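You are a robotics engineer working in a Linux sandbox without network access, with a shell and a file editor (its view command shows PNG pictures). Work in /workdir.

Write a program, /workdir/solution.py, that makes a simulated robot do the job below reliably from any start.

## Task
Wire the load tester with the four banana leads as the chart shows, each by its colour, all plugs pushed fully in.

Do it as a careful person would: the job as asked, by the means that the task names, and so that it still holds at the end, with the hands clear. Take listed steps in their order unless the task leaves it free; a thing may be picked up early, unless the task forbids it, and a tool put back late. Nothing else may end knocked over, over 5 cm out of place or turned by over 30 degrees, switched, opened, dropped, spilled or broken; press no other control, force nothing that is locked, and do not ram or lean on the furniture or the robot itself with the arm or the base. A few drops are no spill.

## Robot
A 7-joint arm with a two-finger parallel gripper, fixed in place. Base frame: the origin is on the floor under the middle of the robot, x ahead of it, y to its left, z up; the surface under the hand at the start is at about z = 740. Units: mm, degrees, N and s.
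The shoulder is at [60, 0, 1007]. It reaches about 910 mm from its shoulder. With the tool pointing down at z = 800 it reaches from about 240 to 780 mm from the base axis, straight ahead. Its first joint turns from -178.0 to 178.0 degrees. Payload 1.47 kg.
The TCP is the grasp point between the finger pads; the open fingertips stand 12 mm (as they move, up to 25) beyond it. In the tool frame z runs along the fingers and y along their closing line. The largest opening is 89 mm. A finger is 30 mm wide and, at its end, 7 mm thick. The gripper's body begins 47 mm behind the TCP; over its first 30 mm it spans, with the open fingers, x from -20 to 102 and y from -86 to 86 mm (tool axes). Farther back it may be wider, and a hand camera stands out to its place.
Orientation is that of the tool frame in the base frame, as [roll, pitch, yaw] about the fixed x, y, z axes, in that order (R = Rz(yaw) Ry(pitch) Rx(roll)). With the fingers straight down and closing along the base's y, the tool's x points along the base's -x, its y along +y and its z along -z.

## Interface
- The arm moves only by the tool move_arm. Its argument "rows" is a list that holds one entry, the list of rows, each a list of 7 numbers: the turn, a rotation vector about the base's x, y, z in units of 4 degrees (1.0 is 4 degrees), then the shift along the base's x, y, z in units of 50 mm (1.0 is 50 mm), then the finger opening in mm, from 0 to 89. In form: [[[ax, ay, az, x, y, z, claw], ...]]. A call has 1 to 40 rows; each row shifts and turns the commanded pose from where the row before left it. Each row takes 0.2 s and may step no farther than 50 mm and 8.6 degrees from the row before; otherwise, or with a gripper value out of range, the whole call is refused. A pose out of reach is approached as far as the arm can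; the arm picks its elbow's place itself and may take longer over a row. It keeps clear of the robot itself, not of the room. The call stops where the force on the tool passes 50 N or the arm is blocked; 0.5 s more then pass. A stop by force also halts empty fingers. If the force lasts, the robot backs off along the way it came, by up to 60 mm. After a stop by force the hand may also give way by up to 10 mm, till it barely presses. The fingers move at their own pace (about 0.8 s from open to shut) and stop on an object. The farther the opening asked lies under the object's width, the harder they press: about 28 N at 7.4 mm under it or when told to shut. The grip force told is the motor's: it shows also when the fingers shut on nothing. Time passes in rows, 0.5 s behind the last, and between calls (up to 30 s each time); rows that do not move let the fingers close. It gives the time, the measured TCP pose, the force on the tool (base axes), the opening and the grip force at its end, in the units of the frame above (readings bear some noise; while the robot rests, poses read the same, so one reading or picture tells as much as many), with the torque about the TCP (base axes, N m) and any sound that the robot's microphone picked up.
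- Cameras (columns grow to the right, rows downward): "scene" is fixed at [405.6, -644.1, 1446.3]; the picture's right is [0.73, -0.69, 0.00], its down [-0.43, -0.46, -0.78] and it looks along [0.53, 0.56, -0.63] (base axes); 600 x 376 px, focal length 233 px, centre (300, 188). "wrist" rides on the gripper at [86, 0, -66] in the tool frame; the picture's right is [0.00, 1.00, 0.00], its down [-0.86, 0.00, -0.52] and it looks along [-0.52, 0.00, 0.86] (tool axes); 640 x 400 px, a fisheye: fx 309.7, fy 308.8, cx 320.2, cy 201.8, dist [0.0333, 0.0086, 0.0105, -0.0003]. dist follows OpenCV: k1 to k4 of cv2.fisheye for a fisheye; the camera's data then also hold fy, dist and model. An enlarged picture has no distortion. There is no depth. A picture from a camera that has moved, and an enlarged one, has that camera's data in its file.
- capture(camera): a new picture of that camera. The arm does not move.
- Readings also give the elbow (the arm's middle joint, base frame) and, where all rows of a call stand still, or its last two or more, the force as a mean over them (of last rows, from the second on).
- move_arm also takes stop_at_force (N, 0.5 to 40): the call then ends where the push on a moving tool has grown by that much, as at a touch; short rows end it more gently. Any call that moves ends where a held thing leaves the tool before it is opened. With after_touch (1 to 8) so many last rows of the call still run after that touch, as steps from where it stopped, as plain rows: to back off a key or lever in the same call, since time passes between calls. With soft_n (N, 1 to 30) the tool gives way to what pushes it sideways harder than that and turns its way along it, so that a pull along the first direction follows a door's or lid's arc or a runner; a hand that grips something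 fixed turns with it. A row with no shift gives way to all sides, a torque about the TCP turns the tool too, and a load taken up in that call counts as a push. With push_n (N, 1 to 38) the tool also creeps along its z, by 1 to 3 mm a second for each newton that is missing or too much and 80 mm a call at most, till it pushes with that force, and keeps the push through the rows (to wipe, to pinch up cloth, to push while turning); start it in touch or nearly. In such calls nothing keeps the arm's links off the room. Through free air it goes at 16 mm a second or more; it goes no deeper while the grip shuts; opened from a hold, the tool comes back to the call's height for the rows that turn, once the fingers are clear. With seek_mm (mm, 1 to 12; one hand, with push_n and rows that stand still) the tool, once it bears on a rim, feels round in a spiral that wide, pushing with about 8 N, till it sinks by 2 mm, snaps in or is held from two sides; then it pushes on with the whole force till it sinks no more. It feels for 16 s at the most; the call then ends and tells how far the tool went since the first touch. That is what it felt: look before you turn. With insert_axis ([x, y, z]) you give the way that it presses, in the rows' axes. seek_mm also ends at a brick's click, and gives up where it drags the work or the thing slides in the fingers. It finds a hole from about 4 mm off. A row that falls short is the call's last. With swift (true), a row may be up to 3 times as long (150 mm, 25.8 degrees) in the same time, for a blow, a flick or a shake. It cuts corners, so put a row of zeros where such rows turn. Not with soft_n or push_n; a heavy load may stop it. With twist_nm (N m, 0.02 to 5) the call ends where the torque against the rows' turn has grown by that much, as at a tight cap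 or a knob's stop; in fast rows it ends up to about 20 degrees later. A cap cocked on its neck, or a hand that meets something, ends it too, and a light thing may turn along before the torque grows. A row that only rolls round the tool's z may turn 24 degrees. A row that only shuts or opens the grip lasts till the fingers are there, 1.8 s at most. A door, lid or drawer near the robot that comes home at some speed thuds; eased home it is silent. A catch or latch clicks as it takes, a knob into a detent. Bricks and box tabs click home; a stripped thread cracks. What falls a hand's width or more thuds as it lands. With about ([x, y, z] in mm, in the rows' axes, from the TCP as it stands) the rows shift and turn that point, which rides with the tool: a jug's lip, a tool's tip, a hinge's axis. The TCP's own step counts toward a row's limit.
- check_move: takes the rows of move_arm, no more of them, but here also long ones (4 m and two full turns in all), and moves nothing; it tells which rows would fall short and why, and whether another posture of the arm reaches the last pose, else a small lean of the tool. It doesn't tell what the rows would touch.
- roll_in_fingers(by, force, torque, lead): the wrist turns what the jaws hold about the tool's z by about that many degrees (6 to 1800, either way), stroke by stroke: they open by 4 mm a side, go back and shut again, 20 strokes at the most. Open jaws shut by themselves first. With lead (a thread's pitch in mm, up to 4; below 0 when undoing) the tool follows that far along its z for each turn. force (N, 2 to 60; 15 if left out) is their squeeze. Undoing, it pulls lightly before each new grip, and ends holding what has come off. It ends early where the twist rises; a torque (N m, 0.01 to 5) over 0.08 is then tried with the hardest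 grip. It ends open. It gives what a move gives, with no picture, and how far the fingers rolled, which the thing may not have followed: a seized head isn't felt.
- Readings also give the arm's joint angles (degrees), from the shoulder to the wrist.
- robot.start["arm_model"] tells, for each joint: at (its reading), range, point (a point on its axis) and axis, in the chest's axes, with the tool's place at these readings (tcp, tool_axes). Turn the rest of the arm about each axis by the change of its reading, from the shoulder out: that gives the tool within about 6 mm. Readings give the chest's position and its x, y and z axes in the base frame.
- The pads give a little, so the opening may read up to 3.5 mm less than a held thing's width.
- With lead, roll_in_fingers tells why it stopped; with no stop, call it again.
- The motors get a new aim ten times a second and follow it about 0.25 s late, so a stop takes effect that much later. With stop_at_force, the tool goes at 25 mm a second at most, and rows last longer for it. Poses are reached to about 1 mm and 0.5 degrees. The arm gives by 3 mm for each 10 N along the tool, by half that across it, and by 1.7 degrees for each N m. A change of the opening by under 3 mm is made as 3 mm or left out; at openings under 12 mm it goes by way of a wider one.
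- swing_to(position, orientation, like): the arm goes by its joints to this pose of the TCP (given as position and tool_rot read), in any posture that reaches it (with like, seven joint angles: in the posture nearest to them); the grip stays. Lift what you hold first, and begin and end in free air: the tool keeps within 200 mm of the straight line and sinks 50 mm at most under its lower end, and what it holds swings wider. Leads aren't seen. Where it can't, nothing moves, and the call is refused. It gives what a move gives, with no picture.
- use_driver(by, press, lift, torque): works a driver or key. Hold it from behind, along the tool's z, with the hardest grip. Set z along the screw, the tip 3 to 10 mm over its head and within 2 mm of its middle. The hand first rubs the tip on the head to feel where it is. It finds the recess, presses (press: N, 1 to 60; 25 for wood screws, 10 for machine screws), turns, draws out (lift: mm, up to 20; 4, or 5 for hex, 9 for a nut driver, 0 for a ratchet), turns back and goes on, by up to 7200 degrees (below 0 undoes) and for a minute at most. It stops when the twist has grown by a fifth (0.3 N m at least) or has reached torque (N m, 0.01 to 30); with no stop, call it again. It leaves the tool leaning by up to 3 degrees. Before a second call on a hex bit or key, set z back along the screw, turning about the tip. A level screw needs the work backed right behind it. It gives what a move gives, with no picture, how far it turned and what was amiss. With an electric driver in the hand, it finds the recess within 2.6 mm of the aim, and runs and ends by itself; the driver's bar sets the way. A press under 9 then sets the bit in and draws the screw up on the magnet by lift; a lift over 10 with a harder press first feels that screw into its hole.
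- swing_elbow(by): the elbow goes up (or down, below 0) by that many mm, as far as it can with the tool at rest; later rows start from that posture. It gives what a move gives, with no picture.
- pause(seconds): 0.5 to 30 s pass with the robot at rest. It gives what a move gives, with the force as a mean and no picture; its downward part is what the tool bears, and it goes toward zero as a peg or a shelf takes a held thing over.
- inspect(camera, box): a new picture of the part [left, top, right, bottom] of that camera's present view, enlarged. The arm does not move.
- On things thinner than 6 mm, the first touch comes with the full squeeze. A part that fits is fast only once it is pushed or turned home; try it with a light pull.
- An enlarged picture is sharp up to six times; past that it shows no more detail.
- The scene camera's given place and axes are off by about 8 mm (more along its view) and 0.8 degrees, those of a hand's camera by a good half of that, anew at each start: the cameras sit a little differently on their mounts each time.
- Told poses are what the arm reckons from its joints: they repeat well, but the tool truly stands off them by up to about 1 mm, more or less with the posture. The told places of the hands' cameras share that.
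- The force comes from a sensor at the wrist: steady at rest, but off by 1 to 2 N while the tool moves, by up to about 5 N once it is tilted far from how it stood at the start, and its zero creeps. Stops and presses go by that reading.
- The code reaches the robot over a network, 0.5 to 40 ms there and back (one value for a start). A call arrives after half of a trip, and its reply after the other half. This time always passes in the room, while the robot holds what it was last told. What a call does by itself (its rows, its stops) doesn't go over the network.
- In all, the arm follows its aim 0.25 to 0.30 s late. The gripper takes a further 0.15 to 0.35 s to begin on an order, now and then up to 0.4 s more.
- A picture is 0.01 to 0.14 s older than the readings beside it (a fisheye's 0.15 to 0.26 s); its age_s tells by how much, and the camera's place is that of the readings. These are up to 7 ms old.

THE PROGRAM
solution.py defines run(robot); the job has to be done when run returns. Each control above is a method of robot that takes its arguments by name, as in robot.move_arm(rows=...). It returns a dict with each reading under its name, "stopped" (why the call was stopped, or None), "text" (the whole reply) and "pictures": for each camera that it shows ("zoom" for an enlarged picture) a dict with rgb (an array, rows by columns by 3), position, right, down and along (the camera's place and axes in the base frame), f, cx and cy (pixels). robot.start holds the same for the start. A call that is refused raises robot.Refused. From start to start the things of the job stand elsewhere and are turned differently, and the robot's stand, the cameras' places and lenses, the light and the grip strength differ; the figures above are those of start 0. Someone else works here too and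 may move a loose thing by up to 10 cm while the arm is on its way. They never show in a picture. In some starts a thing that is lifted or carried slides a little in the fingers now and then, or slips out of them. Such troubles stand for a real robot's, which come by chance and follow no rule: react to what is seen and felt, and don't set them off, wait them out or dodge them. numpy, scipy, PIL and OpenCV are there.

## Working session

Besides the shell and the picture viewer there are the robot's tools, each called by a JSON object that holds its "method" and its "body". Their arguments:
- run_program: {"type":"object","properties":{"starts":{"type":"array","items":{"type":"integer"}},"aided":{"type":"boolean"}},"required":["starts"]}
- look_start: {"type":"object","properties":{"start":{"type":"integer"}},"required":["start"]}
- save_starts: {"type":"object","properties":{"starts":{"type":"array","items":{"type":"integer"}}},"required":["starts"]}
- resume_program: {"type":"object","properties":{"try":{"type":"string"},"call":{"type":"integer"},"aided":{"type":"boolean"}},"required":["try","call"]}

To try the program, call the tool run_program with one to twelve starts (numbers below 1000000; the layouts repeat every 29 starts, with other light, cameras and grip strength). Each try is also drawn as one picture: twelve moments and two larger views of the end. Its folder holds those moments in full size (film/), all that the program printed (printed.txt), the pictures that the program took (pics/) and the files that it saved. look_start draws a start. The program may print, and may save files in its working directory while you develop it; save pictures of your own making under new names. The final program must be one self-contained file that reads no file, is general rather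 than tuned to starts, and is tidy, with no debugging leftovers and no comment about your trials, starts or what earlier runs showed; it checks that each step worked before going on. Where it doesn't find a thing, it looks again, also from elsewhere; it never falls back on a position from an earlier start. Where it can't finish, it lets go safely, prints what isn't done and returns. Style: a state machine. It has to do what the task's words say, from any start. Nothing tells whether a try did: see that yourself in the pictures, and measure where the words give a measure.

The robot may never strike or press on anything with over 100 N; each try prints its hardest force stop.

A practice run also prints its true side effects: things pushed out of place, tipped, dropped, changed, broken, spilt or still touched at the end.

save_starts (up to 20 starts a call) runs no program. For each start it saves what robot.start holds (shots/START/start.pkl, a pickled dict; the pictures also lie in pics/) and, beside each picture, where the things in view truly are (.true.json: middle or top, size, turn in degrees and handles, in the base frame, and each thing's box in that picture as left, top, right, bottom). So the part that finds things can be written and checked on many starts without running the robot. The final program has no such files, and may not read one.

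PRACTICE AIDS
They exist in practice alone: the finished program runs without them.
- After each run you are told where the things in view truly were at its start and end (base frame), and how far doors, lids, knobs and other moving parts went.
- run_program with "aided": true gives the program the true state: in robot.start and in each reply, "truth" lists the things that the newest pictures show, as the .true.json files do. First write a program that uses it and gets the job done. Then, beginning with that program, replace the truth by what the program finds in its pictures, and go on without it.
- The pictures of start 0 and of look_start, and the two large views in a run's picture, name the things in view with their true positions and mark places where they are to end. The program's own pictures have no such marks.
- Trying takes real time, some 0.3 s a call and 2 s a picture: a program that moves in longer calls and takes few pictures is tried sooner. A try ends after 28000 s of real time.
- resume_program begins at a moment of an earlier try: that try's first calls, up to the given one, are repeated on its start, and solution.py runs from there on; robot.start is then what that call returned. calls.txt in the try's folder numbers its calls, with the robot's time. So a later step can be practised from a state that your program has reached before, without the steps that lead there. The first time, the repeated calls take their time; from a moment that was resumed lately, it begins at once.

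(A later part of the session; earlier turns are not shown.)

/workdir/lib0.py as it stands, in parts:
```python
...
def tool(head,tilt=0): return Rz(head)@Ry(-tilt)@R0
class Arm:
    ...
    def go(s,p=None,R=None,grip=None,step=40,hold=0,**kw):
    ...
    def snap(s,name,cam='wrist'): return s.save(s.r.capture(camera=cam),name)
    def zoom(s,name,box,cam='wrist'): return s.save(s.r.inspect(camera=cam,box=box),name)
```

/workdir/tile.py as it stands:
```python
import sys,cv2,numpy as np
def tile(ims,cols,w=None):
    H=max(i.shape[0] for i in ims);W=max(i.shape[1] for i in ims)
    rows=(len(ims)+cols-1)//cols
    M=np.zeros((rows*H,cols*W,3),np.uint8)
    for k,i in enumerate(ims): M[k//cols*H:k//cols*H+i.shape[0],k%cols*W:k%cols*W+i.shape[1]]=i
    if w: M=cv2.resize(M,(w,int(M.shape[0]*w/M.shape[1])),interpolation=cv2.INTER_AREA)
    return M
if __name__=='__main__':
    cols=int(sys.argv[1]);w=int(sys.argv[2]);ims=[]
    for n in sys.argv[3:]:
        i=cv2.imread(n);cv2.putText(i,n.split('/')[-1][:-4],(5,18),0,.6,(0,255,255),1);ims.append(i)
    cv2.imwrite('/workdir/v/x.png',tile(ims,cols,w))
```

{"method": "resume_program", "body": {"try": "005_start0", "call": 20, "aided": true}}

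```text
start 0: the program ran to its end; ended at 67 s after 22 calls; force stops 0; side effects: none; picture: runs/007_start0/film.png
truly, at the start (base frame, mm): blue banana lead middle [279.0, 287.0, 743.0]; blue banana plug middle [321.0, 405.0, 746.0], turned 148.0 degrees; blue banana plug middle [365.0, 377.0, 746.0], turned 148.0 degrees; red banana lead middle [370.0, 250.0, 743.0]; red banana plug middle [448.0, 348.0, 746.0], turned 130.0 degrees; red banana plug middle [481.0, 308.0, 746.0], turned 130.0 degrees; black banana lead middle [460.0, 151.0, 743.0]; black banana plug middle [516.0, 263.0, 746.0], turned 142.0 degrees; black banana plug middle [556.0, 231.0, 746.0], turned 142.0 degrees; yellow banana lead middle [547.0, 76.0, 743.0]; yellow banana plug middle [612.0, 183.0, 746.0], turned 137.0 degrees; yellow banana plug middle [650.0, 147.0, 746.0], turned 137.0 degrees; brass thumb nut middle [115.0, 433.0, 752.0], turned 135.0 degrees; orange terminal plug middle [170.0, 516.0, 759.0], turned 135.0 degrees; blue capacitor middle [211.0, 557.0, 772.0], turned 135.0 degrees; brass thumb nut middle [73.0, 476.0, 752.0], turned 135.0 degrees
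truly, at the end (base frame, mm): blue banana lead middle [279.0, 287.0, 743.0]; blue banana plug middle [321.0, 405.0, 746.0], turned 148.0 degrees; blue banana plug middle [365.0, 377.0, 746.0], turned 148.0 degrees; red banana lead middle [383.0, 273.0, 753.0]; red banana plug middle [477.0, 371.0, 780.0], turned 135.0 degrees; red banana plug middle [487.0, 309.0, 746.0], turned 132.0 degrees; black banana lead middle [460.0, 151.0, 743.0]; black banana plug middle [516.0, 263.0, 746.0], turned 142.0 degrees; black banana plug middle [556.0, 231.0, 746.0], turned 142.0 degrees; yellow banana lead middle [547.0, 76.0, 743.0]; yellow banana plug middle [612.0, 183.0, 746.0], turned 137.0 degrees; yellow banana plug middle [650.0, 147.0, 746.0], turned 137.0 degrees; wiring chart middle [680.0, 451.0, 873.0], turned -45.0 degrees; blue capacitor middle [253.0, 600.0, 772.0], turned 135.0 degrees; blue capacitor middle [211.0, 557.0, 772.0], turned 135.0 degrees; capacitor block middle [211.0, 557.0, 747.0], turned -45.0 degrees
, 0.0] w 11.9 27.8 None t 39.8 []
   rel 0.6 -0.2 -2.4 [0.03, 0.04, -0.01] chest axes: [[1.0, 0.0, 0.0], [0.0, 1.0, 0.0], [0.0, 0.0, 1.0]]
go [463.4 358.  798.8] -> [473.1, 367.1, 802.9] [179.4, -2.3, -134.4] F [-0.1, -0.9, 0.2] w 11.9 27.4 stopped in row 4: it sank and bears again, or is held from two sides; the commanded pose is now the measured one t 49.0 []
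   rel 13.9 -0.6 1.7 [0.07, 0.02, -0.02] stopped in row 4: it sank and bears again, or is held from two sides; the commanded pose is now the measured one
('red', [474.0, 369.0, 782.0], 135.0, 86, [773.0, 790.0])
go [461.8 355.8 802.9] -> [462.0, 355.6, 802.3] [179.4, -2.4, -134.4] F [0.5, -0.4, 0.1] w 11.9 28.2 None t 51.2 []
   rel -2.1 -0.9 1.1 [0.07, 0.07, -0.02] chest axes: [[1.0, 0.0, 0.0], [0.0, 1.0, 0.0], [0.0, 0.0, 1.0]]
go [463.5 358.4 801.2] -> [462.6, 358.9, 802.6] [179.9, 0.2, -134.9] F [0.4, -0.3, -0.2] w 11.9 28.2 None t 52.0 []
   rel 0.7 1.0 1.4 [0.04, 0.06, -0.02] chest axes: [[1.0, 0.0, 0.0], [0.0, 1.0, 0.0], [0.0, 0.0, 1.0]]
go [462.6 358.9 802.6] -> [474.7, 369.2, 802.1] [179.6, -2.8, -134.7] F [-0.7, -1.4, 0.2] w 11.9 28.2 stopped in row 4: it sank and bears again, or is held from two sides; the commanded pose is now the measured one t 57.1 []
   rel 16.5 -0.2 0.9 [0.11, -0.01, -0.02] stopped in row 4: it sank and bears again, or is held from two sides; the commanded pose is now the measured one
('red', [476.0, 370.0, 781.0], 135.0, 88, [774.0, 788.0])
go [474.7 369.2 802.1] -> [475.8, 370.4, 801.2] [179.6, -3.4, -134.9] F [-27.3, -28.5, 15.7] w 11.9 28.0 None t 59.5 []
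   rel 18.2 -0.2 0.0 [0.23, -0.1, -0.12] chest axes: [[1.0, 0.0, 0.0009], [0.0, 1.0, 0.0008], [-0.0009, -0.0008, 1.0]]
('red', [477.0, 371.0, 781.0], 135.0, 89, [774.0, 787.0])
go [475.8 370.4 801.2] -> [475.8, 370.4, 801.1] [179.6, -3.4, -134.9] F [-28.0, -28.8, 13.8] w 11.9 27.4 None t 62.0 []
   rel 18.2 -0.2 -0.1 [1.06, -0.54, -0.07] chest axes: [[1.0, 0.0, 0.0009], [0.0, 1.0, 0.0008], [-0.0009, -0.0008, 1.0]]
go [475.8 370.4 801.1] -> [475.8, 370.4, 801.2] [179.6, -3.4, -134.9] F [0.3, -0.5, 0.1] w 23.8 0.1 None t 64.8 []
   rel 18.2 -0.2 0.0 [0.08, 0.04, -0.02] chest axes: [[1.0, 0.0, 0.0], [0.0, 1.0, 0.0], [0.0, 0.0, 1.0]]
go [468.7 363.3 891.2] -> [478.5, 373.4, 891.1] [179.5, -2.9, -135.0] F [0.8, -0.4, 0.1] w 23.8 0.0 None t 65.9 []
go [542.  436.9 886.2] -> [542.8, 437.0, 887.0] [179.6, -3.0, -134.9] F [0.7, -0.5, 0.3] w 23.8 0.0 None t 67.1 []
('red', [477.0, 371.0, 780.0], 135.0, 89, [774.0, 787.0])
```

```bash
cd /workdir; cat runs/007*/printed.txt | cut -c1-330; cd runs/007*; python3 ../../tile.py 3 1500 z*zoom.png p25_zoom.png p38_zoom.png top_zoom.png
```

```text
---- 3 0
go [461.4 360.5 801.2] -> [461.3, 360.6, 801.8] [-180.0, 0.0, -135.0] F [0.5, -0.3, -0.3] w 11.9 27.6 None t 21.4 []
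   rel 1.0 3.2 0.6 [0.03, 0.09, -0.01] chest axes: [[1.0, 0.0, 0.0], [0.0, 1.0, 0.0], [0.0, 0.0, 1.0]]
go [461.3 360.6 801.8] -> [474.0, 368.3, 802.2] [179.8, -2.3, -134.2] F [-0.8, -0.6, -0.8] w 11.9 28.0 stopped in row 4: it sank and bears again, or is held from two sides; the commanded pose is now the measured one t 27.6 []
   rel 15.4 -0.4 1.0 [0.02, 0.08, -0.01] stopped in row 4: it sank and bears again, or is held from two sides; the commanded pose is now the measured one
('red', [476.0, 370.0, 781.0], 136.0, 88, [774.0, 788.0])
go [461.7 356.  802.2] -> [461.9, 356.2, 802.3] [179.9, -2.3, -134.2] F [0.6, -0.1, -0.4] w 11.9 27.3 None t 30.0 []
   rel -1.7 -0.4 1.1 [0.02, 0.09, -0.01] chest axes: [[1.0, 0.0, 0.0], [0.0, 1.0, 0.0], [0.0, 0.0, 1.0]]
---- -2 2.5
go [465.  357.  803.7] -> [464.3, 357.0, 803.4] [179.8, 0.1, -135.3] F [0.3, -0.3, 0.0] w 11.9 28.3 None t 30.8 []
   rel 0.6 -1.5 2.2 [0.06, 0.07, -0.02] chest axes: [[1.0, 0.0, 0.0001], [0.0, 1.0, 0.0001], [-0.0001, -0.0001, 1.0]]
go [464.3 357.  803.4] -> [473.6, 368.4, 802.6] [-179.9, -2.6, -134.7] F [-0.7, -1.4, -0.8] w 11.9 27.9 stopped in row 4: it sank and bears again, or is held from two sides; the commanded pose is now the measured one t 36.4 []
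   rel 15.2 -0.0 1.4 [0.07, 0.03, -0.02] stopped in row 4: it sank and bears again, or is held from two sides; the commanded pose is now the measured one
('red', [475.0, 370.0, 781.0], 135.0, 87, [774.0, 789.0])
go [461.4 356.2 802.6] -> [461.2, 356.3, 802.9] [-179.9, -2.7, -134.7] F [0.8, 0.0, 0.0] w 11.9 28.7 None t 38.8 []
   rel -2.1 0.2 1.7 [0.01, 0.11, -0.02] chest axes: [[1.0, 0.0, 0.0], [0.0, 1.0, 0.0], [0.0, 0.0, 1.0]]
---- 0 -3
go [463.5 358.4 798.2] -> [463.4, 358.0, 798.8] [180.0, 0.1, -135.2] F [0.3, -0.2, 0.0] w 11.9 27.8 None t 39.8 []
   rel 0.6 -0.2 -2.4 [0.03, 0.04, -0.01] chest axes: [[1.0, 0.0, 0.0], [0.0, 1.0, 0.0], [0.0, 0.0, 1.0]]
go [463.4 358.  798.8] -> [473.1, 367.1, 802.9] [179.4, -2.3, -134.4] F [-0.1, -0.9, 0.2] w 11.9 27.4 stopped in row 4: it sank and bears again, or is held from two sides; the commanded pose is now the measured one t 49.0 []
   rel 13.9 -0.6 1.7 [0.07, 0.02, -0.02] stopped in row 4: it sank and bears again, or is held from two sides; the commanded pose is now the measured one
('red', [474.0, 369.0, 782.0], 135.0, 86, [773.0, 790.0])
go [461.8 355.8 802.9] -> [462.0, 355.6, 802.3] [179.4, -2.4, -134.4] F [0.5, -0.4, 0.1] w 11.9 28.2 None t 51.2 []
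   rel -2.1 -0.9 1.1 [0.07, 0.07, -0.02] chest axes: [[1.0, 0.0, 0.0], [0.0, 1.0, 0.0], [0.0, 0.0, 1.0]]
go [463.5 358.4 801.2] -> [462.6, 358.9, 802.6] [179.9, 0.2, -134.9] F [0.4, -0.3, -0.2] w 11.9 28.2 None t 52.0 []
   rel 0.7 1.0 1.4 [0.04, 0.06, -0.02] chest axes: [[1.0, 0.0, 0.0], [0.0, 1.0, 0.0], [0.0, 0.0, 1.0]]
go [462.6 358.9 802.6] -> [474.7, 369.2, 802.1] [179.6, -2.8, -134.7] F [-0.7, -1.4, 0.2] w 11.9 28.2 stopped in row 4: it sank and bears again, or is held from two sides; the commanded pose is now the measured one t 57.1 []
   rel 16.5 -0.2 0.9 [0.11, -0.01, -0.02] stopped in row 4: it sank and bears again, or is held from two sides; the commanded pose is now the measured one
('red', [476.0, 370.0, 781.0], 135.0, 88, [774.0, 788.0])
go [474.7 369.2 802.1] -> [475.8, 370.4, 801.2] [179.6, -3.4, -134.9] F [-27.3, -28.5, 15.7] w 11.9 28.0 None t 59.5 []
   rel 18.2 -0.2 0.0 [0.23, -0.1, -0.12] chest axes: [[1.0, 0.0, 0.0009], [0.0, 1.0, 0.0008], [-0.0009, -0.0008, 1.0]]
('red', [477.0, 371.0, 781.0], 135.0, 89, [774.0, 787.0])
go [475.8 370.4 801.2] -> [475.8, 370.4, 801.1] [179.6, -3.4, -134.9] F [-28.0, -28.8, 13.8] w 11.9 27.4 None t 62.0 []
   rel 18.2 -0.2 -0.1 [1.06, -0.54, -0.07] chest axes: [[1.0, 0.0, 0.0009], [0.0, 1.0, 0.0008], [-0.0009, -0.0008, 1.0]]
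go [475.8 370.4 801.1] -> [475.8, 370.4, 801.2] [179.6, -3.4, -134.9] F [0.3, -0.5, 0.1] w 23.8 0.1 None t 64.8 []
   rel 18.2 -0.2 0.0 [0.08, 0.04, -0.02] chest axes: [[1.0, 0.0, 0.0], [0.0, 1.0, 0.0], [0.0, 0.0, 1.0]]
go [468.7 363.3 891.2] -> [478.5, 373.4, 891.1] [179.5, -2.9, -135.0] F [0.8, -0.4, 0.1] w 23.8 0.0 None t 65.9 []
go [542.  436.9 886.2] -> [542.8, 437.0, 887.0] [179.6, -3.0, -134.9] F [0.7, -0.5, 0.3] w 23.8 0.0 None t 67.1 []
('red', [477.0, 371.0, 780.0], 135.0, 89, [774.0, 787.0])
```

View /workdir/v/x.png

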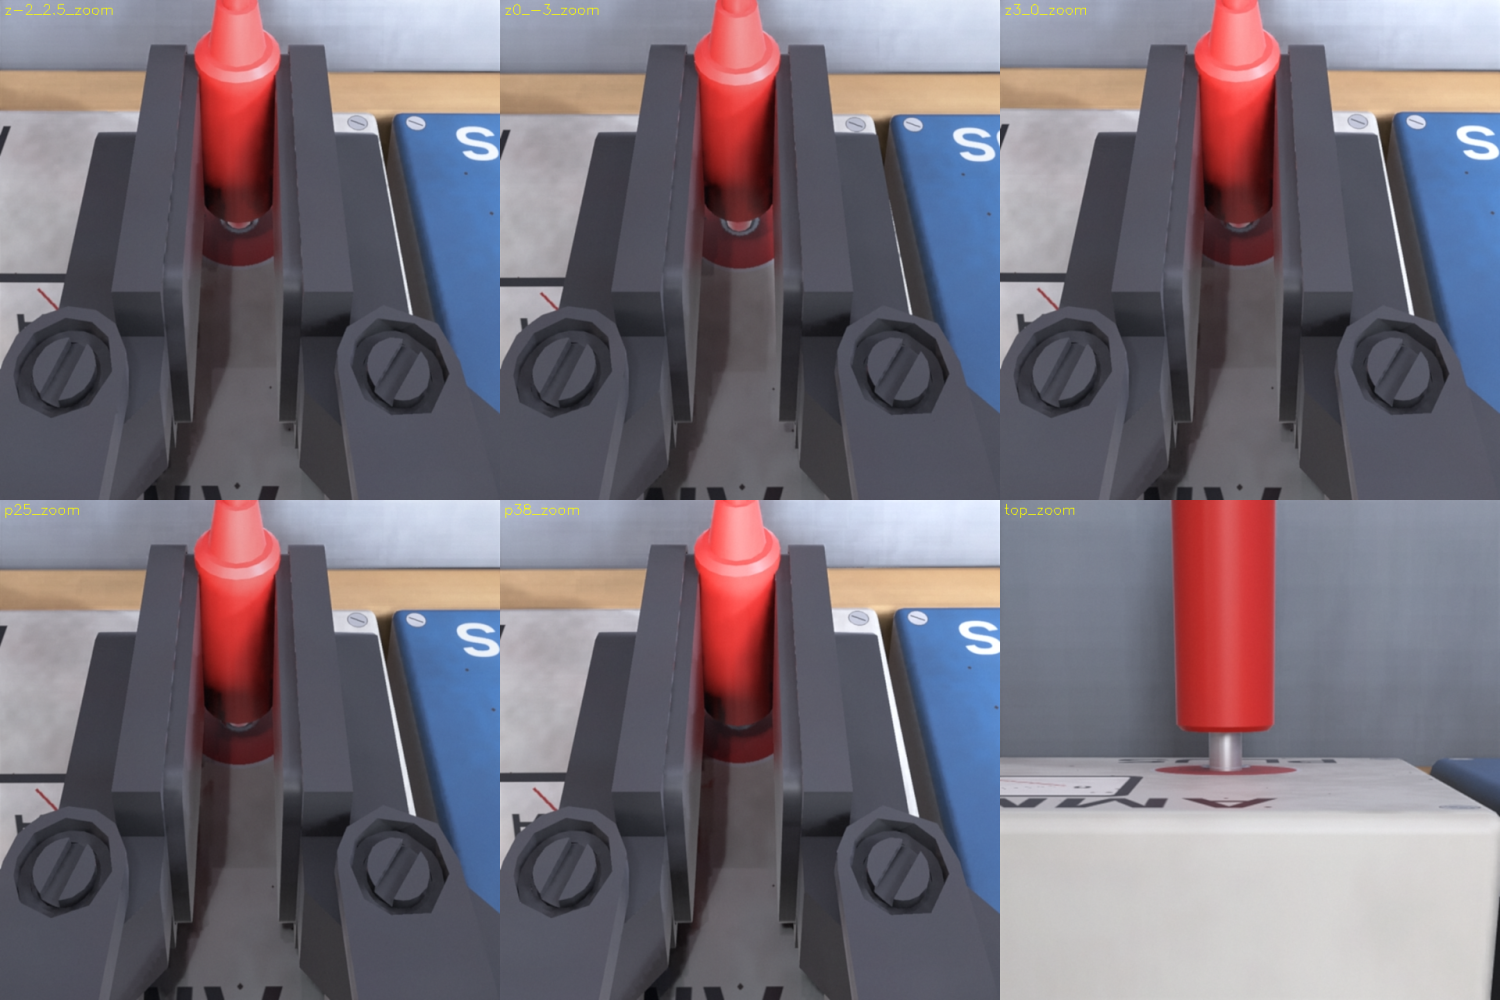

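```bash
cd /workdir; cat lib0.py > solution.py; cat >> solution.py <<'E'
def plugs(r): return [(t['name'][:3],t['centre'],t['yaw'],t['tilt'],t['foot_top_z']) for t in r.get('truth',[]) if 'red banana plug' in t['name']]
def run(robot):
    a=Arm(robot)
    Z=np.array([0,0,1.])
    for P,h,sv,tilt in ((np.array([448,348,746.]),40,-76.0,8),(np.array([485,309,746.]),43,-18.0,20)):
        u=np.array([np.cos(np.radians(h)),np.sin(np.radians(h)),0])
        R=tool(h,tilt)
        G=P-10*u-R[:,2]*20
        a.go(G+Z*70,R,grip=24,hold=2)
        print(plugs(a.snap('above')))
        a.go(G+Z*8)
        a.go(G-Z*8,step=2,stop_at_force=3)
        a.go(a.p+Z*1.5)
        a.go(grip=0,hold=3)
        off=R.T@(P-a.p); print('off',off)
        a.go(a.p+Z*45,step=15)
        u=np.array([np.cos(np.pi/4),np.sin(np.pi/4),0]);v=np.cross(Z,u);S=615*u+sv*v+780*Z
        R=tool(45,tilt); off[1]=0
        C=S-28*u-R@off
        def rel(): print('   rel',((a.p-C)@u).round(1),((a.p-C)@v).round(1),(a.p-C)[2].round(1),a.last['wrist_torque'])
        a.go(C-15*u,R,step=15)
        print(plugs(a.zoom(f'pre{tilt}',[240,240,400,400])))
        a.go(C-2*u,R,step=5);rel()
        a.go(C+6*u,R,step=1.5,stop_at_force=4);rel()
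        if (a.p-C)@u<2.5:
            a.go(hold=3,push_n=6,seek_mm=5,insert_axis=[float(x) for x in u]);rel()
            a.go(R=R);rel()
        for f in (8,12,16,25,35):
            r=a.go(a.p+u*20,step=1.5,stop_at_force=f);rel()
        print(plugs(a.zoom(f'home{tilt}',[240,240,400,400])))
        a.go(grip=24,hold=3);rel()
        a.go(a.p+Z*110-u*10)
        a.go(S+Z*115+u*70,tool(45))
        print(plugs(a.zoom(f'top{tilt}',[270,20,370,120])))
        a.go(S+Z*115-u*70,tool(45))
E
```

```text
(no output)
```

{"method": "run_program", "body": {"starts": [0], "aided": true}}

```text
start 0: the program ran to its end; ended at 81 s after 46 calls; force stops 0; side effects: none; picture: runs/008_start0/film.png
truly, at the start (base frame, mm): blue banana lead middle [279.0, 287.0, 743.0]; blue banana plug middle [321.0, 405.0, 746.0], turned 148.0 degrees; blue banana plug middle [365.0, 377.0, 746.0], turned 148.0 degrees; red banana lead middle [370.0, 250.0, 743.0]; red banana plug middle [448.0, 348.0, 746.0], turned 130.0 degrees; red banana plug middle [481.0, 308.0, 746.0], turned 130.0 degrees; black banana lead middle [460.0, 151.0, 743.0]; black banana plug middle [516.0, 263.0, 746.0], turned 142.0 degrees; black banana plug middle [556.0, 231.0, 746.0], turned 142.0 degrees; yellow banana lead middle [547.0, 76.0, 743.0]; yellow banana plug middle [612.0, 183.0, 746.0], turned 137.0 degrees; yellow banana plug middle [650.0, 147.0, 746.0], turned 137.0 degrees; brass thumb nut middle [115.0, 433.0, 752.0], turned 135.0 degrees; orange terminal plug middle [170.0, 516.0, 759.0], turned 135.0 degrees; blue capacitor middle [211.0, 557.0, 772.0], turned 135.0 degrees; brass thumb nut middle [73.0, 476.0, 752.0], turned 135.0 degrees
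truly, at the end (base frame, mm): blue banana lead middle [279.0, 287.0, 743.0]; blue banana plug middle [321.0, 405.0, 746.0], turned 148.0 degrees; blue banana plug middle [365.0, 377.0, 746.0], turned 148.0 degrees; red banana lead middle [378.0, 298.0, 755.0]; red banana plug middle [476.0, 371.0, 780.0], turned 135.0 degrees; red banana plug middle [428.0, 404.0, 746.0], turned 155.0 degrees; black banana lead middle [460.0, 151.0, 743.0]; black banana plug middle [516.0, 263.0, 746.0], turned 142.0 degrees; black banana plug middle [556.0, 231.0, 746.0], turned 142.0 degrees; yellow banana lead middle [547.0, 76.0, 743.0]; yellow banana plug middle [612.0, 183.0, 746.0], turned 137.0 degrees; yellow banana plug middle [650.0, 147.0, 746.0], turned 137.0 degrees; blue capacitor middle [211.0, 557.0, 772.0], turned 135.0 degrees; wiring chart middle [680.0, 451.0, 873.0], turned -45.0 degrees; blue capacitor middle [253.0, 600.0, 772.0], turned 135.0 degrees; orange terminal plug middle [170.0, 516.0, 759.0], turned 135.0 degrees
 0.2] w 11.9 27.9 stopped in row 4: the force on the tool changed by as much as was asked; the commanded pose now lies on the row's line, as far along as the tool got t 43.9 []
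   rel -0.2 -0.5 -0.3 [0.0, 0.05, 0.01]
go [416.2 390.  803.9] -> [417.2, 391.5, 809.5] [179.9, 19.5, -134.7] F [-5.3, -3.4, 0.4] w 11.6 28.2 None t 61.0 []
   rel 1.5 -0.2 5.3 [-0.02, 0.15, 0.08]
go [417.2 391.5 809.5] -> [417.4, 391.1, 809.4] [179.8, 20.0, -135.0] F [-5.2, -3.8, -0.2] w 11.6 27.6 None t 61.8 []
   rel 1.4 -0.6 5.2 [-0.03, 0.11, 0.06]
go [431.5 405.2 809.4] -> [418.3, 390.6, 810.8] [179.9, 20.3, -134.9] F [-0.3, -0.2, 0.1] w 11.9 27.6 stopped in row 4: the force on the tool changed by as much as was asked; the commanded pose now lies on the row's line, as far along as the tool got t 63.2 []
   rel 1.7 -1.6 6.6 [-0.04, 0.06, 0.0]
go [432.4 404.7 810.8] -> [418.8, 390.3, 811.4] [-180.0, 20.1, -135.3] F [-0.4, -0.7, 0.4] w 11.9 28.0 stopped in row 6: the force on the tool changed by as much as was asked; the commanded pose now lies on the row's line, as far along as the tool got t 64.9 []
   rel 1.8 -2.2 7.2 [0.01, -0.01, -0.02]
go [432.9 404.4 811.4] -> [419.0, 390.7, 811.1] [-179.9, 20.0, -135.1] F [-0.5, -1.3, 0.9] w 11.6 27.7 stopped in row 7: the force on the tool changed by as much as was asked; the commanded pose now lies on the row's line, as far along as the tool got t 66.7 []
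   rel 2.2 -2.0 6.9 [0.03, 0.03, -0.01]
go [433.1 404.8 811.1] -> [423.5, 395.9, 802.9] [-179.9, 18.8, -135.1] F [-14.6, -15.9, -3.7] w 11.6 27.8 None t 70.1 []
   rel 9.1 -1.5 -1.3 [-0.13, 0.19, -0.01]
go [437.6 410.  802.9] -> [433.2, 405.7, 805.2] [-179.9, 18.2, -135.0] F [-25.4, -29.2, 7.4] w 11.6 28.3 None t 73.4 []
   rel 22.9 -1.4 1.0 [-0.23, 0.39, 0.0]
[('red', [476.0, 371.0, 780.0], 135.0, 91, [773.0, 786.0]), ('red', [438.0, 410.0, 788.0], 145.0, 150, [761.0, 816.0])]
go [433.2 405.7 805.2] -> [432.9, 405.9, 804.9] [-179.9, 18.1, -135.0] F [0.1, -0.4, 0.2] w 23.8 0.1 None t 76.4 []
   rel 22.8 -1.1 0.7 [0.02, 0.04, 0.0]
go [425.8 398.8 914.9] -> [440.1, 411.2, 921.8] [-179.9, 20.1, -135.0] F [0.3, -0.7, 0.1] w 23.8 0.0 None t 77.6 []
go [497.1 471.6 895. ] -> [496.9, 471.3, 895.9] [179.8, 0.5, -135.1] F [0.3, -0.2, 0.0] w 23.8 0.1 None t 79.5 []
[('red', [476.0, 371.0, 780.0], 135.0, 91, [773.0, 786.0]), ('red', [428.0, 404.0, 746.0], 155.0, 90, [738.0, 754.0])]
go [398.1 372.6 895. ] -> [399.3, 371.9, 894.9] [-179.8, 0.0, -135.2] F [0.7, -0.7, -0.2] w 23.8 0.2 None t 80.9 []
```

```bash
cd /workdir; cat runs/008*/printed.txt | sed 's/stopped in row.*got t/STOP t/' | cut -c1-200; cd runs/008*; python3 ../../tile.py 3 1500 pre8_zoom.png home8_zoom.png top8_zoom.png pre20_zoom.png home20_zoom.png top20_zoom.png
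```

```text
go [438.2 339.8 835.8] -> [438.2, 339.9, 835.2] [-179.9, 8.2, -140.2] F [0.1, -0.1, 0.3] w 24.4 0.1 None t 2.6 []
[('red', [448.0, 348.0, 746.0], 130.0, 90, [740.0, 752.0]), ('red', [481.0, 308.0, 746.0], 130.0, 90, [740.0, 752.0])]
go [438.2 339.8 773.8] -> [438.3, 339.7, 773.8] [-179.9, 8.2, -140.2] F [0.3, -0.1, 0.1] w 24.1 0.1 None t 3.8 []
go [438.2 339.8 757.8] -> [438.7, 339.1, 766.8] [-179.9, 8.2, -140.2] F [0.2, -0.3, 0.7] w 24.1 0.0 STOP t 5.4 []
go [438.7 339.1 768.3] -> [438.4, 339.2, 768.1] [-179.9, 8.2, -140.2] F [0.2, -0.1, 0.1] w 24.1 0.2 None t 6.2 []
go [438.4 339.2 768.1] -> [438.4, 339.2, 768.0] [-179.9, 8.2, -140.2] F [0.1, -0.1, 0.1] w 11.9 27.8 None t 7.9 []
off [-9.82213155  0.57043005 23.59661716]
go [438.4 339.2 813. ] -> [438.5, 339.0, 813.5] [-179.9, 8.2, -140.2] F [0.3, -0.2, -0.2] w 11.9 28.2 None t 9.1 []
go [449.  341.5 802. ] -> [449.0, 341.8, 802.3] [179.6, 8.1, -134.9] F [0.3, -0.2, 0.2] w 11.9 27.8 None t 10.0 []
[('red', [458.0, 351.0, 780.0], 135.0, 90, [773.0, 787.0]), ('red', [482.0, 307.0, 746.0], 130.0, 90, [739.0, 753.0])]
go [458.2 350.7 802. ] -> [458.3, 351.7, 802.1] [-179.9, 7.6, -134.9] F [0.1, -0.2, 0.0] w 11.9 28.0 None t 11.3 []
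   rel -1.2 0.6 0.1 [0.03, 0.03, 0.0]
go [463.9 356.4 802. ] -> [461.9, 356.1, 802.2] [179.9, 8.0, -134.3] F [-1.5, 0.5, 0.5] w 11.9 27.9 STOP t 13.1 []
   rel 4.4 1.2 0.2 [0.1, 0.09, 0.09]
go [476.  370.2 802.2] -> [464.2, 358.5, 802.3] [-179.9, 7.8, -134.5] F [-0.5, 3.7, -1.2] w 11.9 27.6 STOP t 14.8 []
   rel 7.7 1.3 0.3 [0.03, 0.07, 0.11]
go [478.3 372.6 802.3] -> [466.8, 361.2, 801.7] [-179.9, 7.7, -134.6] F [-1.9, 2.1, -0.7] w 11.9 27.8 STOP t 16.8 []
   rel 11.5 1.3 -0.3 [0.05, 0.08, 0.11]
go [480.9 375.3 801.7] -> [467.3, 361.6, 801.5] [179.9, 7.4, -134.4] F [-1.7, 1.7, -0.1] w 11.9 27.9 STOP t 18.7 []
   rel 12.1 1.3 -0.5 [-0.01, 0.15, 0.08]
go [481.4 375.7 801.5] -> [467.6, 362.1, 801.1] [180.0, 6.8, -134.6] F [-3.4, 0.0, 1.2] w 11.9 27.9 STOP t 20.9 []
   rel 12.7 1.4 -0.9 [-0.05, 0.21, 0.09]
go [481.7 376.2 801.1] -> [472.2, 366.8, 798.0] [-179.9, 5.8, -134.5] F [-21.9, -17.9, 8.0] w 11.9 27.7 None t 24.3 []
   rel 19.3 1.5 -4.0 [-0.33, 0.45, 0.14]
[('red', [476.0, 371.0, 779.0], 136.0, 93, [771.0, 787.0]), ('red', [485.0, 309.0, 746.0], 136.0, 90, [739.0, 753.0])]
go [472.2 366.8 798. ] -> [472.3, 366.9, 798.2] [-179.9, 5.3, -134.5] F [0.4, -0.1, 0.0] w 23.8 0.0 None t 27.1 []
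   rel 19.4 1.5 -3.8 [0.02, 0.06, 0.0]
go [465.2 359.8 908.2] -> [475.8, 367.9, 911.7] [-179.8, 8.1, -135.0] F [0.3, 0.0, 0.2] w 23.8 0.0 None t 28.4 []
go [538.1 430.6 895. ] -> [538.0, 430.7, 894.8] [-180.0, -0.2, -134.9] F [0.3, -0.1, -0.2] w 23.8 0.0 None t 29.8 []
[('red', [476.0, 371.0, 779.0], 136.0, 91, [772.0, 787.0]), ('red', [485.0, 309.0, 746.0], 136.0, 90, [739.0, 753.0])]
go [439.1 331.6 895. ] -> [439.5, 330.8, 895.1] [-179.9, 0.1, -135.0] F [0.6, -0.3, 0.2] w 23.8 0.0 None t 31.3 []
go [472.7 297.5 834.8] -> [472.3, 298.2, 834.8] [-180.0, 20.1, -136.9] F [-0.2, -0.3, 0.4] w 23.8 0.0 None t 32.9 []
[('red', [476.0, 371.0, 779.0], 136.0, 91, [772.0, 787.0]), ('red', [485.0, 309.0, 746.0], 136.0, 90, [739.0, 753.0])]
go [472.7 297.5 772.8] -> [473.1, 297.9, 772.8] [-180.0, 20.1, -137.0] F [0.1, -0.3, 0.2] w 23.8 0.0 None t 33.9 []
go [472.7 297.5 756.8] -> [472.6, 297.9, 768.9] [-180.0, 20.0, -136.9] F [0.1, -0.2, 0.6] w 23.8 0.1 STOP t 35.4 []
go [472.6 297.9 770.4] -> [472.9, 297.6, 770.2] [180.0, 20.1, -137.0] F [0.0, -0.1, 0.2] w 23.8 0.1 None t 36.1 []
go [472.9 297.6 770.2] -> [472.8, 297.6, 770.2] [-180.0, 20.1, -136.9] F [0.1, -0.3, 0.3] w 11.9 27.8 None t 37.9 []
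off [-7.41343881e+00  1.70522057e-02  2.84513732e+01]
go [472.8 297.6 815.2] -> [473.0, 297.7, 815.6] [180.0, 20.0, -136.9] F [0.1, -0.2, 0.1] w 11.9 27.9 None t 39.1 []
go [405.4 379.9 804.2] -> [404.6, 380.0, 803.6] [180.0, 20.1, -135.3] F [0.0, -0.1, 0.4] w 11.9 27.7 None t 41.4 []
[('red', [476.0, 371.0, 779.0], 134.0, 91, [772.0, 786.0]), ('red', [417.0, 392.0, 781.0], 135.0, 94, [772.0, 789.0])]
go [414.6 389.1 804.2] -> [415.3, 389.4, 804.4] [-179.9, 20.1, -134.8] F [0.3, 0.0, 0.7] w 11.9 28.2 None t 42.6 []
   rel -1.3 -0.3 0.2 [-0.02, 0.05, 0.01]
go [420.2 394.8 804.2] -> [416.2, 390.0, 803.9] [-179.9, 20.1, -134.8] F [-0.2, -0.6, 0.2] w 11.9 27.9 STOP t 43.9 []
   rel -0.2 -0.5 -0.3 [0.0, 0.05, 0.01]
go [416.2 390.  803.9] -> [417.2, 391.5, 809.5] [179.9, 19.5, -134.7] F [-5.3, -3.4, 0.4] w 11.6 28.2 None t 61.0 []
   rel 1.5 -0.2 5.3 [-0.02, 0.15, 0.08]
go [417.2 391.5 809.5] -> [417.4, 391.1, 809.4] [179.8, 20.0, -135.0] F [-5.2, -3.8, -0.2] w 11.6 27.6 None t 61.8 []
   rel 1.4 -0.6 5.2 [-0.03, 0.11, 0.06]
go [431.5 405.2 809.4] -> [418.3, 390.6, 810.8] [179.9, 20.3, -134.9] F [-0.3, -0.2, 0.1] w 11.9 27.6 STOP t 63.2 []
   rel 1.7 -1.6 6.6 [-0.04, 0.06, 0.0]
go [432.4 404.7 810.8] -> [418.8, 390.3, 811.4] [-180.0, 20.1, -135.3] F [-0.4, -0.7, 0.4] w 11.9 28.0 STOP t 64.9 []
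   rel 1.8 -2.2 7.2 [0.01, -0.01, -0.02]
go [432.9 404.4 811.4] -> [419.0, 390.7, 811.1] [-179.9, 20.0, -135.1] F [-0.5, -1.3, 0.9] w 11.6 27.7 STOP t 66.7 []
   rel 2.2 -2.0 6.9 [0.03, 0.03, -0.01]
go [433.1 404.8 811.1] -> [423.5, 395.9, 802.9] [-179.9, 18.8, -135.1] F [-14.6, -15.9, -3.7] w 11.6 27.8 None t 70.1 []
   rel 9.1 -1.5 -1.3 [-0.13, 0.19, -0.01]
go [437.6 410.  802.9] -> [433.2, 405.7, 805.2] [-179.9, 18.2, -135.0] F [-25.4, -29.2, 7.4] w 11.6 28.3 None t 73.4 []
   rel 22.9 -1.4 1.0 [-0.23, 0.39, 0.0]
[('red', [476.0, 371.0, 780.0], 135.0, 91, [773.0, 786.0]), ('red', [438.0, 410.0, 788.0], 145.0, 150, [761.0, 816.0])]
go [433.2 405.7 805.2] -> [432.9, 405.9, 804.9] [-179.9, 18.1, -135.0] F [0.1, -0.4, 0.2] w 23.8 0.1 None t 76.4 []
   rel 22.8 -1.1 0.7 [0.02, 0.04, 0.0]
go [425.8 398.8 914.9] -> [440.1, 411.2, 921.8] [-179.9, 20.1, -135.0] F [0.3, -0.7, 0.1] w 23.8 0.0 None t 77.6 []
go [497.1 471.6 895. ] -> [496.9, 471.3, 895.9] [179.8, 0.5, -135.1] F [0.3, -0.2, 0.0] w 23.8 0.1 None t 79.5 []
[('red', [476.0, 371.0, 780.0], 135.0, 91, [773.0, 786.0]), ('red', [428.0, 404.0, 746.0], 155.0, 90, [738.0, 754.0])]
go [398.1 372.6 895. ] -> [399.3, 371.9, 894.9] [-179.8, 0.0, -135.2] F [0.7, -0.7, -0.2] w 23.8 0.2 None t 80.9 []
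```

View /workdir/v/x.png

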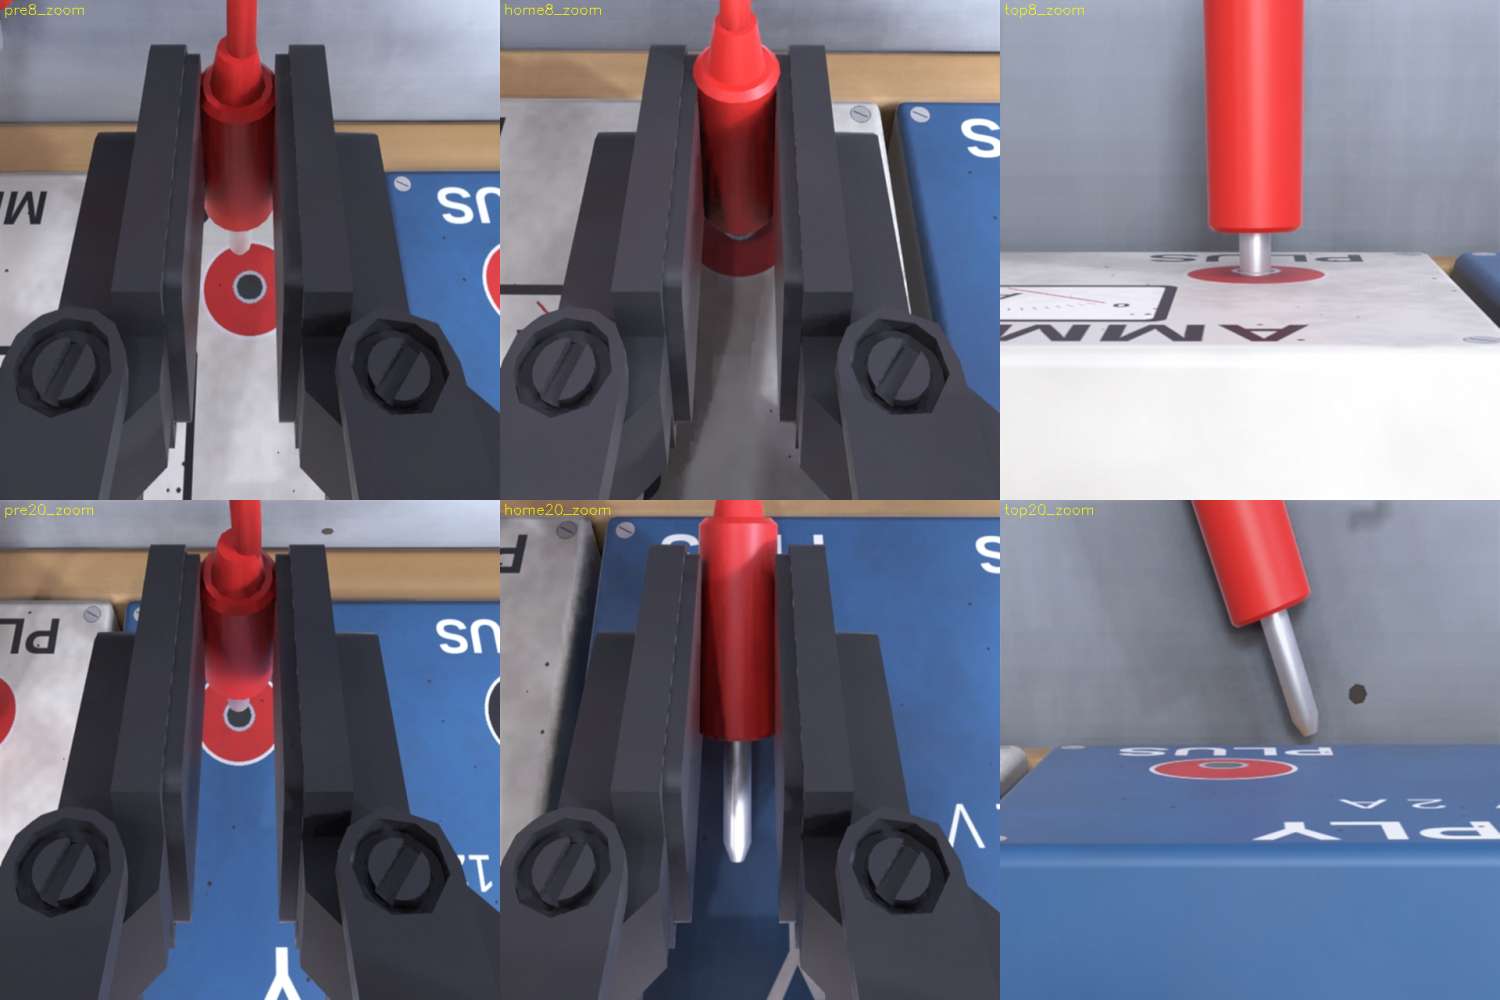

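```bash
cd /workdir; sed -n 8,24p runs/008_start0/calls.txt; cat lib0.py > solution.py; cat >> solution.py <<'E'
def plugs(r): return [(t['name'][:3],t['centre'],t['yaw'],t['tilt'],t['foot_top_z']) for t in r.get('truth',[]) if 'red banana plug' in t['name']][0]
def run(robot):
    a=Arm(robot); a.grip=0
    Z=np.array([0,0,1.]);u=np.array([np.cos(np.pi/4),np.sin(np.pi/4),0]);v=np.cross(Z,u)
    C=a.p
    def rel(): print('   rel',((a.p-C)@u).round(1),((a.p-C)@v).round(1),(a.p-C)[2].round(1),'Fu',round(np.array(a.last.get('mean force',a.last['force']))@u,1),a.last['wrist_torque'])
    print(plugs(a.zoom('s0',[240,240,400,400])))
    a.go(grip=20,hold=2);rel()
    a.go(C-u*27-Z*5,tool(45,4),step=8);rel()
    a.go(grip=0,hold=2);rel()
    print(plugs(a.zoom('s1',[240,240,400,400])))
    for k in range(14):
        r=robot.move_arm(rows=[[[0,0,0,float(u[0]/50),float(u[1]/50),0,0]]+[[0]*7]*2]);a.last=r
        print(k,r['position'],r['tool_rot'],r['force'],r['grip_width'],r['stopped']);rel()
        if k%2: print(plugs(a.zoom(f'k{k}',[240,240,400,400])))
        if np.array(r['force'])@u<-43 or r['stopped']: break
    a.go(a.p-u*5,grip=0);rel()
    a.go(grip=24,hold=3);rel()
    a.go(a.p+Z*110-u*10)
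    S=615*u-75*v+780*Z
    a.go(S+Z*115+u*70,tool(45))
    print(plugs(a.zoom(f'top',[270,20,370,120])))
E
```

```text
8 10.0 s move_arm
9 10.1 s inspect
10 11.3 s move_arm
11 13.1 s move_arm
12 14.8 s move_arm
13 16.8 s move_arm
14 18.7 s move_arm
15 20.9 s move_arm
16 24.3 s move_arm
17 24.3 s inspect
18 27.1 s move_arm
19 28.4 s move_arm
20 29.8 s move_arm
21 29.8 s inspect
22 31.3 s move_arm
23 32.9 s move_arm
24 32.9 s capture
```

{"method": "resume_program", "body": {"try": "008_start0", "call": 14, "aided": true}}

```text
start 0: the program ran to its end; ended at 46 s after 31 calls; force stops 0; side effects: none; picture: runs/009_start0/film.png
truly, at the start (base frame, mm): blue banana lead middle [279.0, 287.0, 743.0]; blue banana plug middle [321.0, 405.0, 746.0], turned 148.0 degrees; blue banana plug middle [365.0, 377.0, 746.0], turned 148.0 degrees; red banana lead middle [370.0, 250.0, 743.0]; red banana plug middle [448.0, 348.0, 746.0], turned 130.0 degrees; red banana plug middle [481.0, 308.0, 746.0], turned 130.0 degrees; black banana lead middle [460.0, 151.0, 743.0]; black banana plug middle [516.0, 263.0, 746.0], turned 142.0 degrees; black banana plug middle [556.0, 231.0, 746.0], turned 142.0 degrees; yellow banana lead middle [547.0, 76.0, 743.0]; yellow banana plug middle [612.0, 183.0, 746.0], turned 137.0 degrees; yellow banana plug middle [650.0, 147.0, 746.0], turned 137.0 degrees; brass thumb nut middle [115.0, 433.0, 752.0], turned 135.0 degrees; orange terminal plug middle [170.0, 516.0, 759.0], turned 135.0 degrees; blue capacitor middle [211.0, 557.0, 772.0], turned 135.0 degrees; brass thumb nut middle [73.0, 476.0, 752.0], turned 135.0 degrees
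truly, at the end (base frame, mm): blue banana lead middle [279.0, 287.0, 743.0]; blue banana plug middle [321.0, 405.0, 746.0], turned 148.0 degrees; blue banana plug middle [365.0, 377.0, 746.0], turned 148.0 degrees; red banana lead middle [385.0, 269.0, 752.0]; red banana plug middle [476.0, 370.0, 779.0], turned 136.0 degrees; red banana plug middle [485.0, 309.0, 746.0], turned 136.0 degrees; black banana lead middle [460.0, 151.0, 743.0]; black banana plug middle [516.0, 263.0, 746.0], turned 142.0 degrees; black banana plug middle [556.0, 231.0, 746.0], turned 142.0 degrees; yellow banana lead middle [547.0, 76.0, 743.0]; yellow banana plug middle [612.0, 183.0, 746.0], turned 137.0 degrees; yellow banana plug middle [650.0, 147.0, 746.0], turned 137.0 degrees; wiring chart middle [680.0, 451.0, 873.0], turned -45.0 degrees; blue capacitor middle [253.0, 600.0, 772.0], turned 135.0 degrees; blue capacitor middle [211.0, 557.0, 772.0], turned 135.0 degrees; capacitor block middle [211.0, 557.0, 747.0], turned -45.0 degrees
36.0, 91, [772.0, 787.0])
2 [449.0, 342.5, 797.0] [179.8, 3.8, -135.1] [-4.4, -4.6, 3.2] 6.9 None
   rel -26.4 -0.5 -4.3 Fu -6.4 [-0.03, 0.1, -0.01]
3 [449.0, 342.6, 796.7] [179.8, 3.7, -135.1] [-5.9, -6.4, 4.5] 6.9 None
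   rel -26.3 -0.4 -4.6 Fu -8.7 [-0.04, 0.11, -0.01]
('red', [476.0, 370.0, 779.0], 136.0, 92, [772.0, 787.0])
4 [448.8, 342.8, 796.5] [179.8, 3.6, -135.1] [-7.4, -8.0, 5.4] 6.9 None
   rel -26.3 -0.1 -4.8 Fu -10.9 [-0.04, 0.12, 0.0]
5 [448.8, 342.9, 796.2] [179.8, 3.5, -135.1] [-9.0, -9.5, 6.3] 6.9 None
   rel -26.2 -0.1 -5.1 Fu -13.1 [-0.06, 0.13, 0.0]
('red', [476.0, 370.0, 779.0], 136.0, 93, [771.0, 787.0])
6 [448.8, 342.9, 796.0] [179.9, 3.3, -135.2] [-10.4, -11.3, 7.7] 6.9 None
   rel -26.2 -0.1 -5.3 Fu -15.4 [-0.08, 0.17, -0.01]
7 [448.9, 343.0, 796.1] [179.9, 3.1, -135.2] [-11.2, -12.0, 7.0] 6.9 None
   rel -26.1 -0.1 -5.2 Fu -16.5 [-0.12, 0.2, 0.0]
('red', [476.0, 370.0, 779.0], 136.0, 93, [771.0, 787.0])
8 [448.9, 343.0, 796.1] [179.9, 3.0, -135.2] [-13.7, -14.4, 9.9] 6.9 None
   rel -26.1 -0.1 -5.2 Fu -19.9 [-0.13, 0.2, -0.01]
9 [449.0, 343.1, 796.1] [179.9, 2.9, -135.2] [-15.2, -16.1, 10.9] 6.9 None
   rel -26.0 -0.1 -5.2 Fu -21.9 [-0.14, 0.23, -0.01]
('red', [476.0, 370.0, 779.0], 136.0, 93, [771.0, 787.0])
10 [449.0, 343.2, 796.1] [179.9, 2.7, -135.2] [-16.6, -17.3, 11.4] 6.9 None
   rel -25.9 -0.0 -5.2 Fu -24.2 [-0.19, 0.22, 0.0]
11 [449.1, 343.3, 796.0] [179.9, 2.7, -135.2] [-16.4, -17.2, 11.2] 6.9 None
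   rel -25.7 -0.0 -5.3 Fu -23.8 [-0.18, 0.25, -0.01]
('red', [476.0, 370.0, 779.0], 136.0, 93, [771.0, 787.0])
12 [449.3, 343.6, 795.6] [179.9, 2.6, -135.2] [-17.4, -18.2, 10.3] 7.3 None
   rel -25.4 0.1 -5.7 Fu -25.1 [-0.22, 0.27, -0.01]
13 [450.0, 344.4, 794.9] [179.9, 2.5, -135.2] [-17.5, -18.4, 9.9] 7.3 None
   rel -24.3 0.1 -6.4 Fu -25.5 [-0.21, 0.26, -0.02]
('red', [476.0, 370.0, 779.0], 136.0, 93, [771.0, 787.0])
go [446.5 340.9 794.9] -> [450.0, 344.3, 794.8] [179.9, 3.1, -135.2] F [-9.3, -10.2, 3.9] w 7.3 27.8 None t 40.9 []
   rel -24.4 0.1 -6.5 Fu -13.8 [-0.12, 0.2, -0.02]
go [450.  344.3 794.8] -> [449.9, 344.0, 795.8] [179.8, 3.0, -135.2] F [0.4, -0.2, 0.3] w 24.1 0.1 None t 43.5 []
   rel -24.7 -0.1 -5.5 Fu 0.3 [0.03, 0.05, -0.01]
go [442.8 336.9 905.8] -> [447.8, 341.4, 907.3] [179.9, 4.1, -135.2] F [0.0, -0.2, 0.1] w 24.1 0.1 None t 44.8 []
go [537.4 431.3 895. ] -> [537.3, 432.2, 894.3] [179.9, 0.0, -134.8] F [0.2, -0.1, 0.2] w 24.1 0.0 None t 46.2 []
('red', [476.0, 370.0, 779.0], 136.0, 91, [772.0, 787.0])
```

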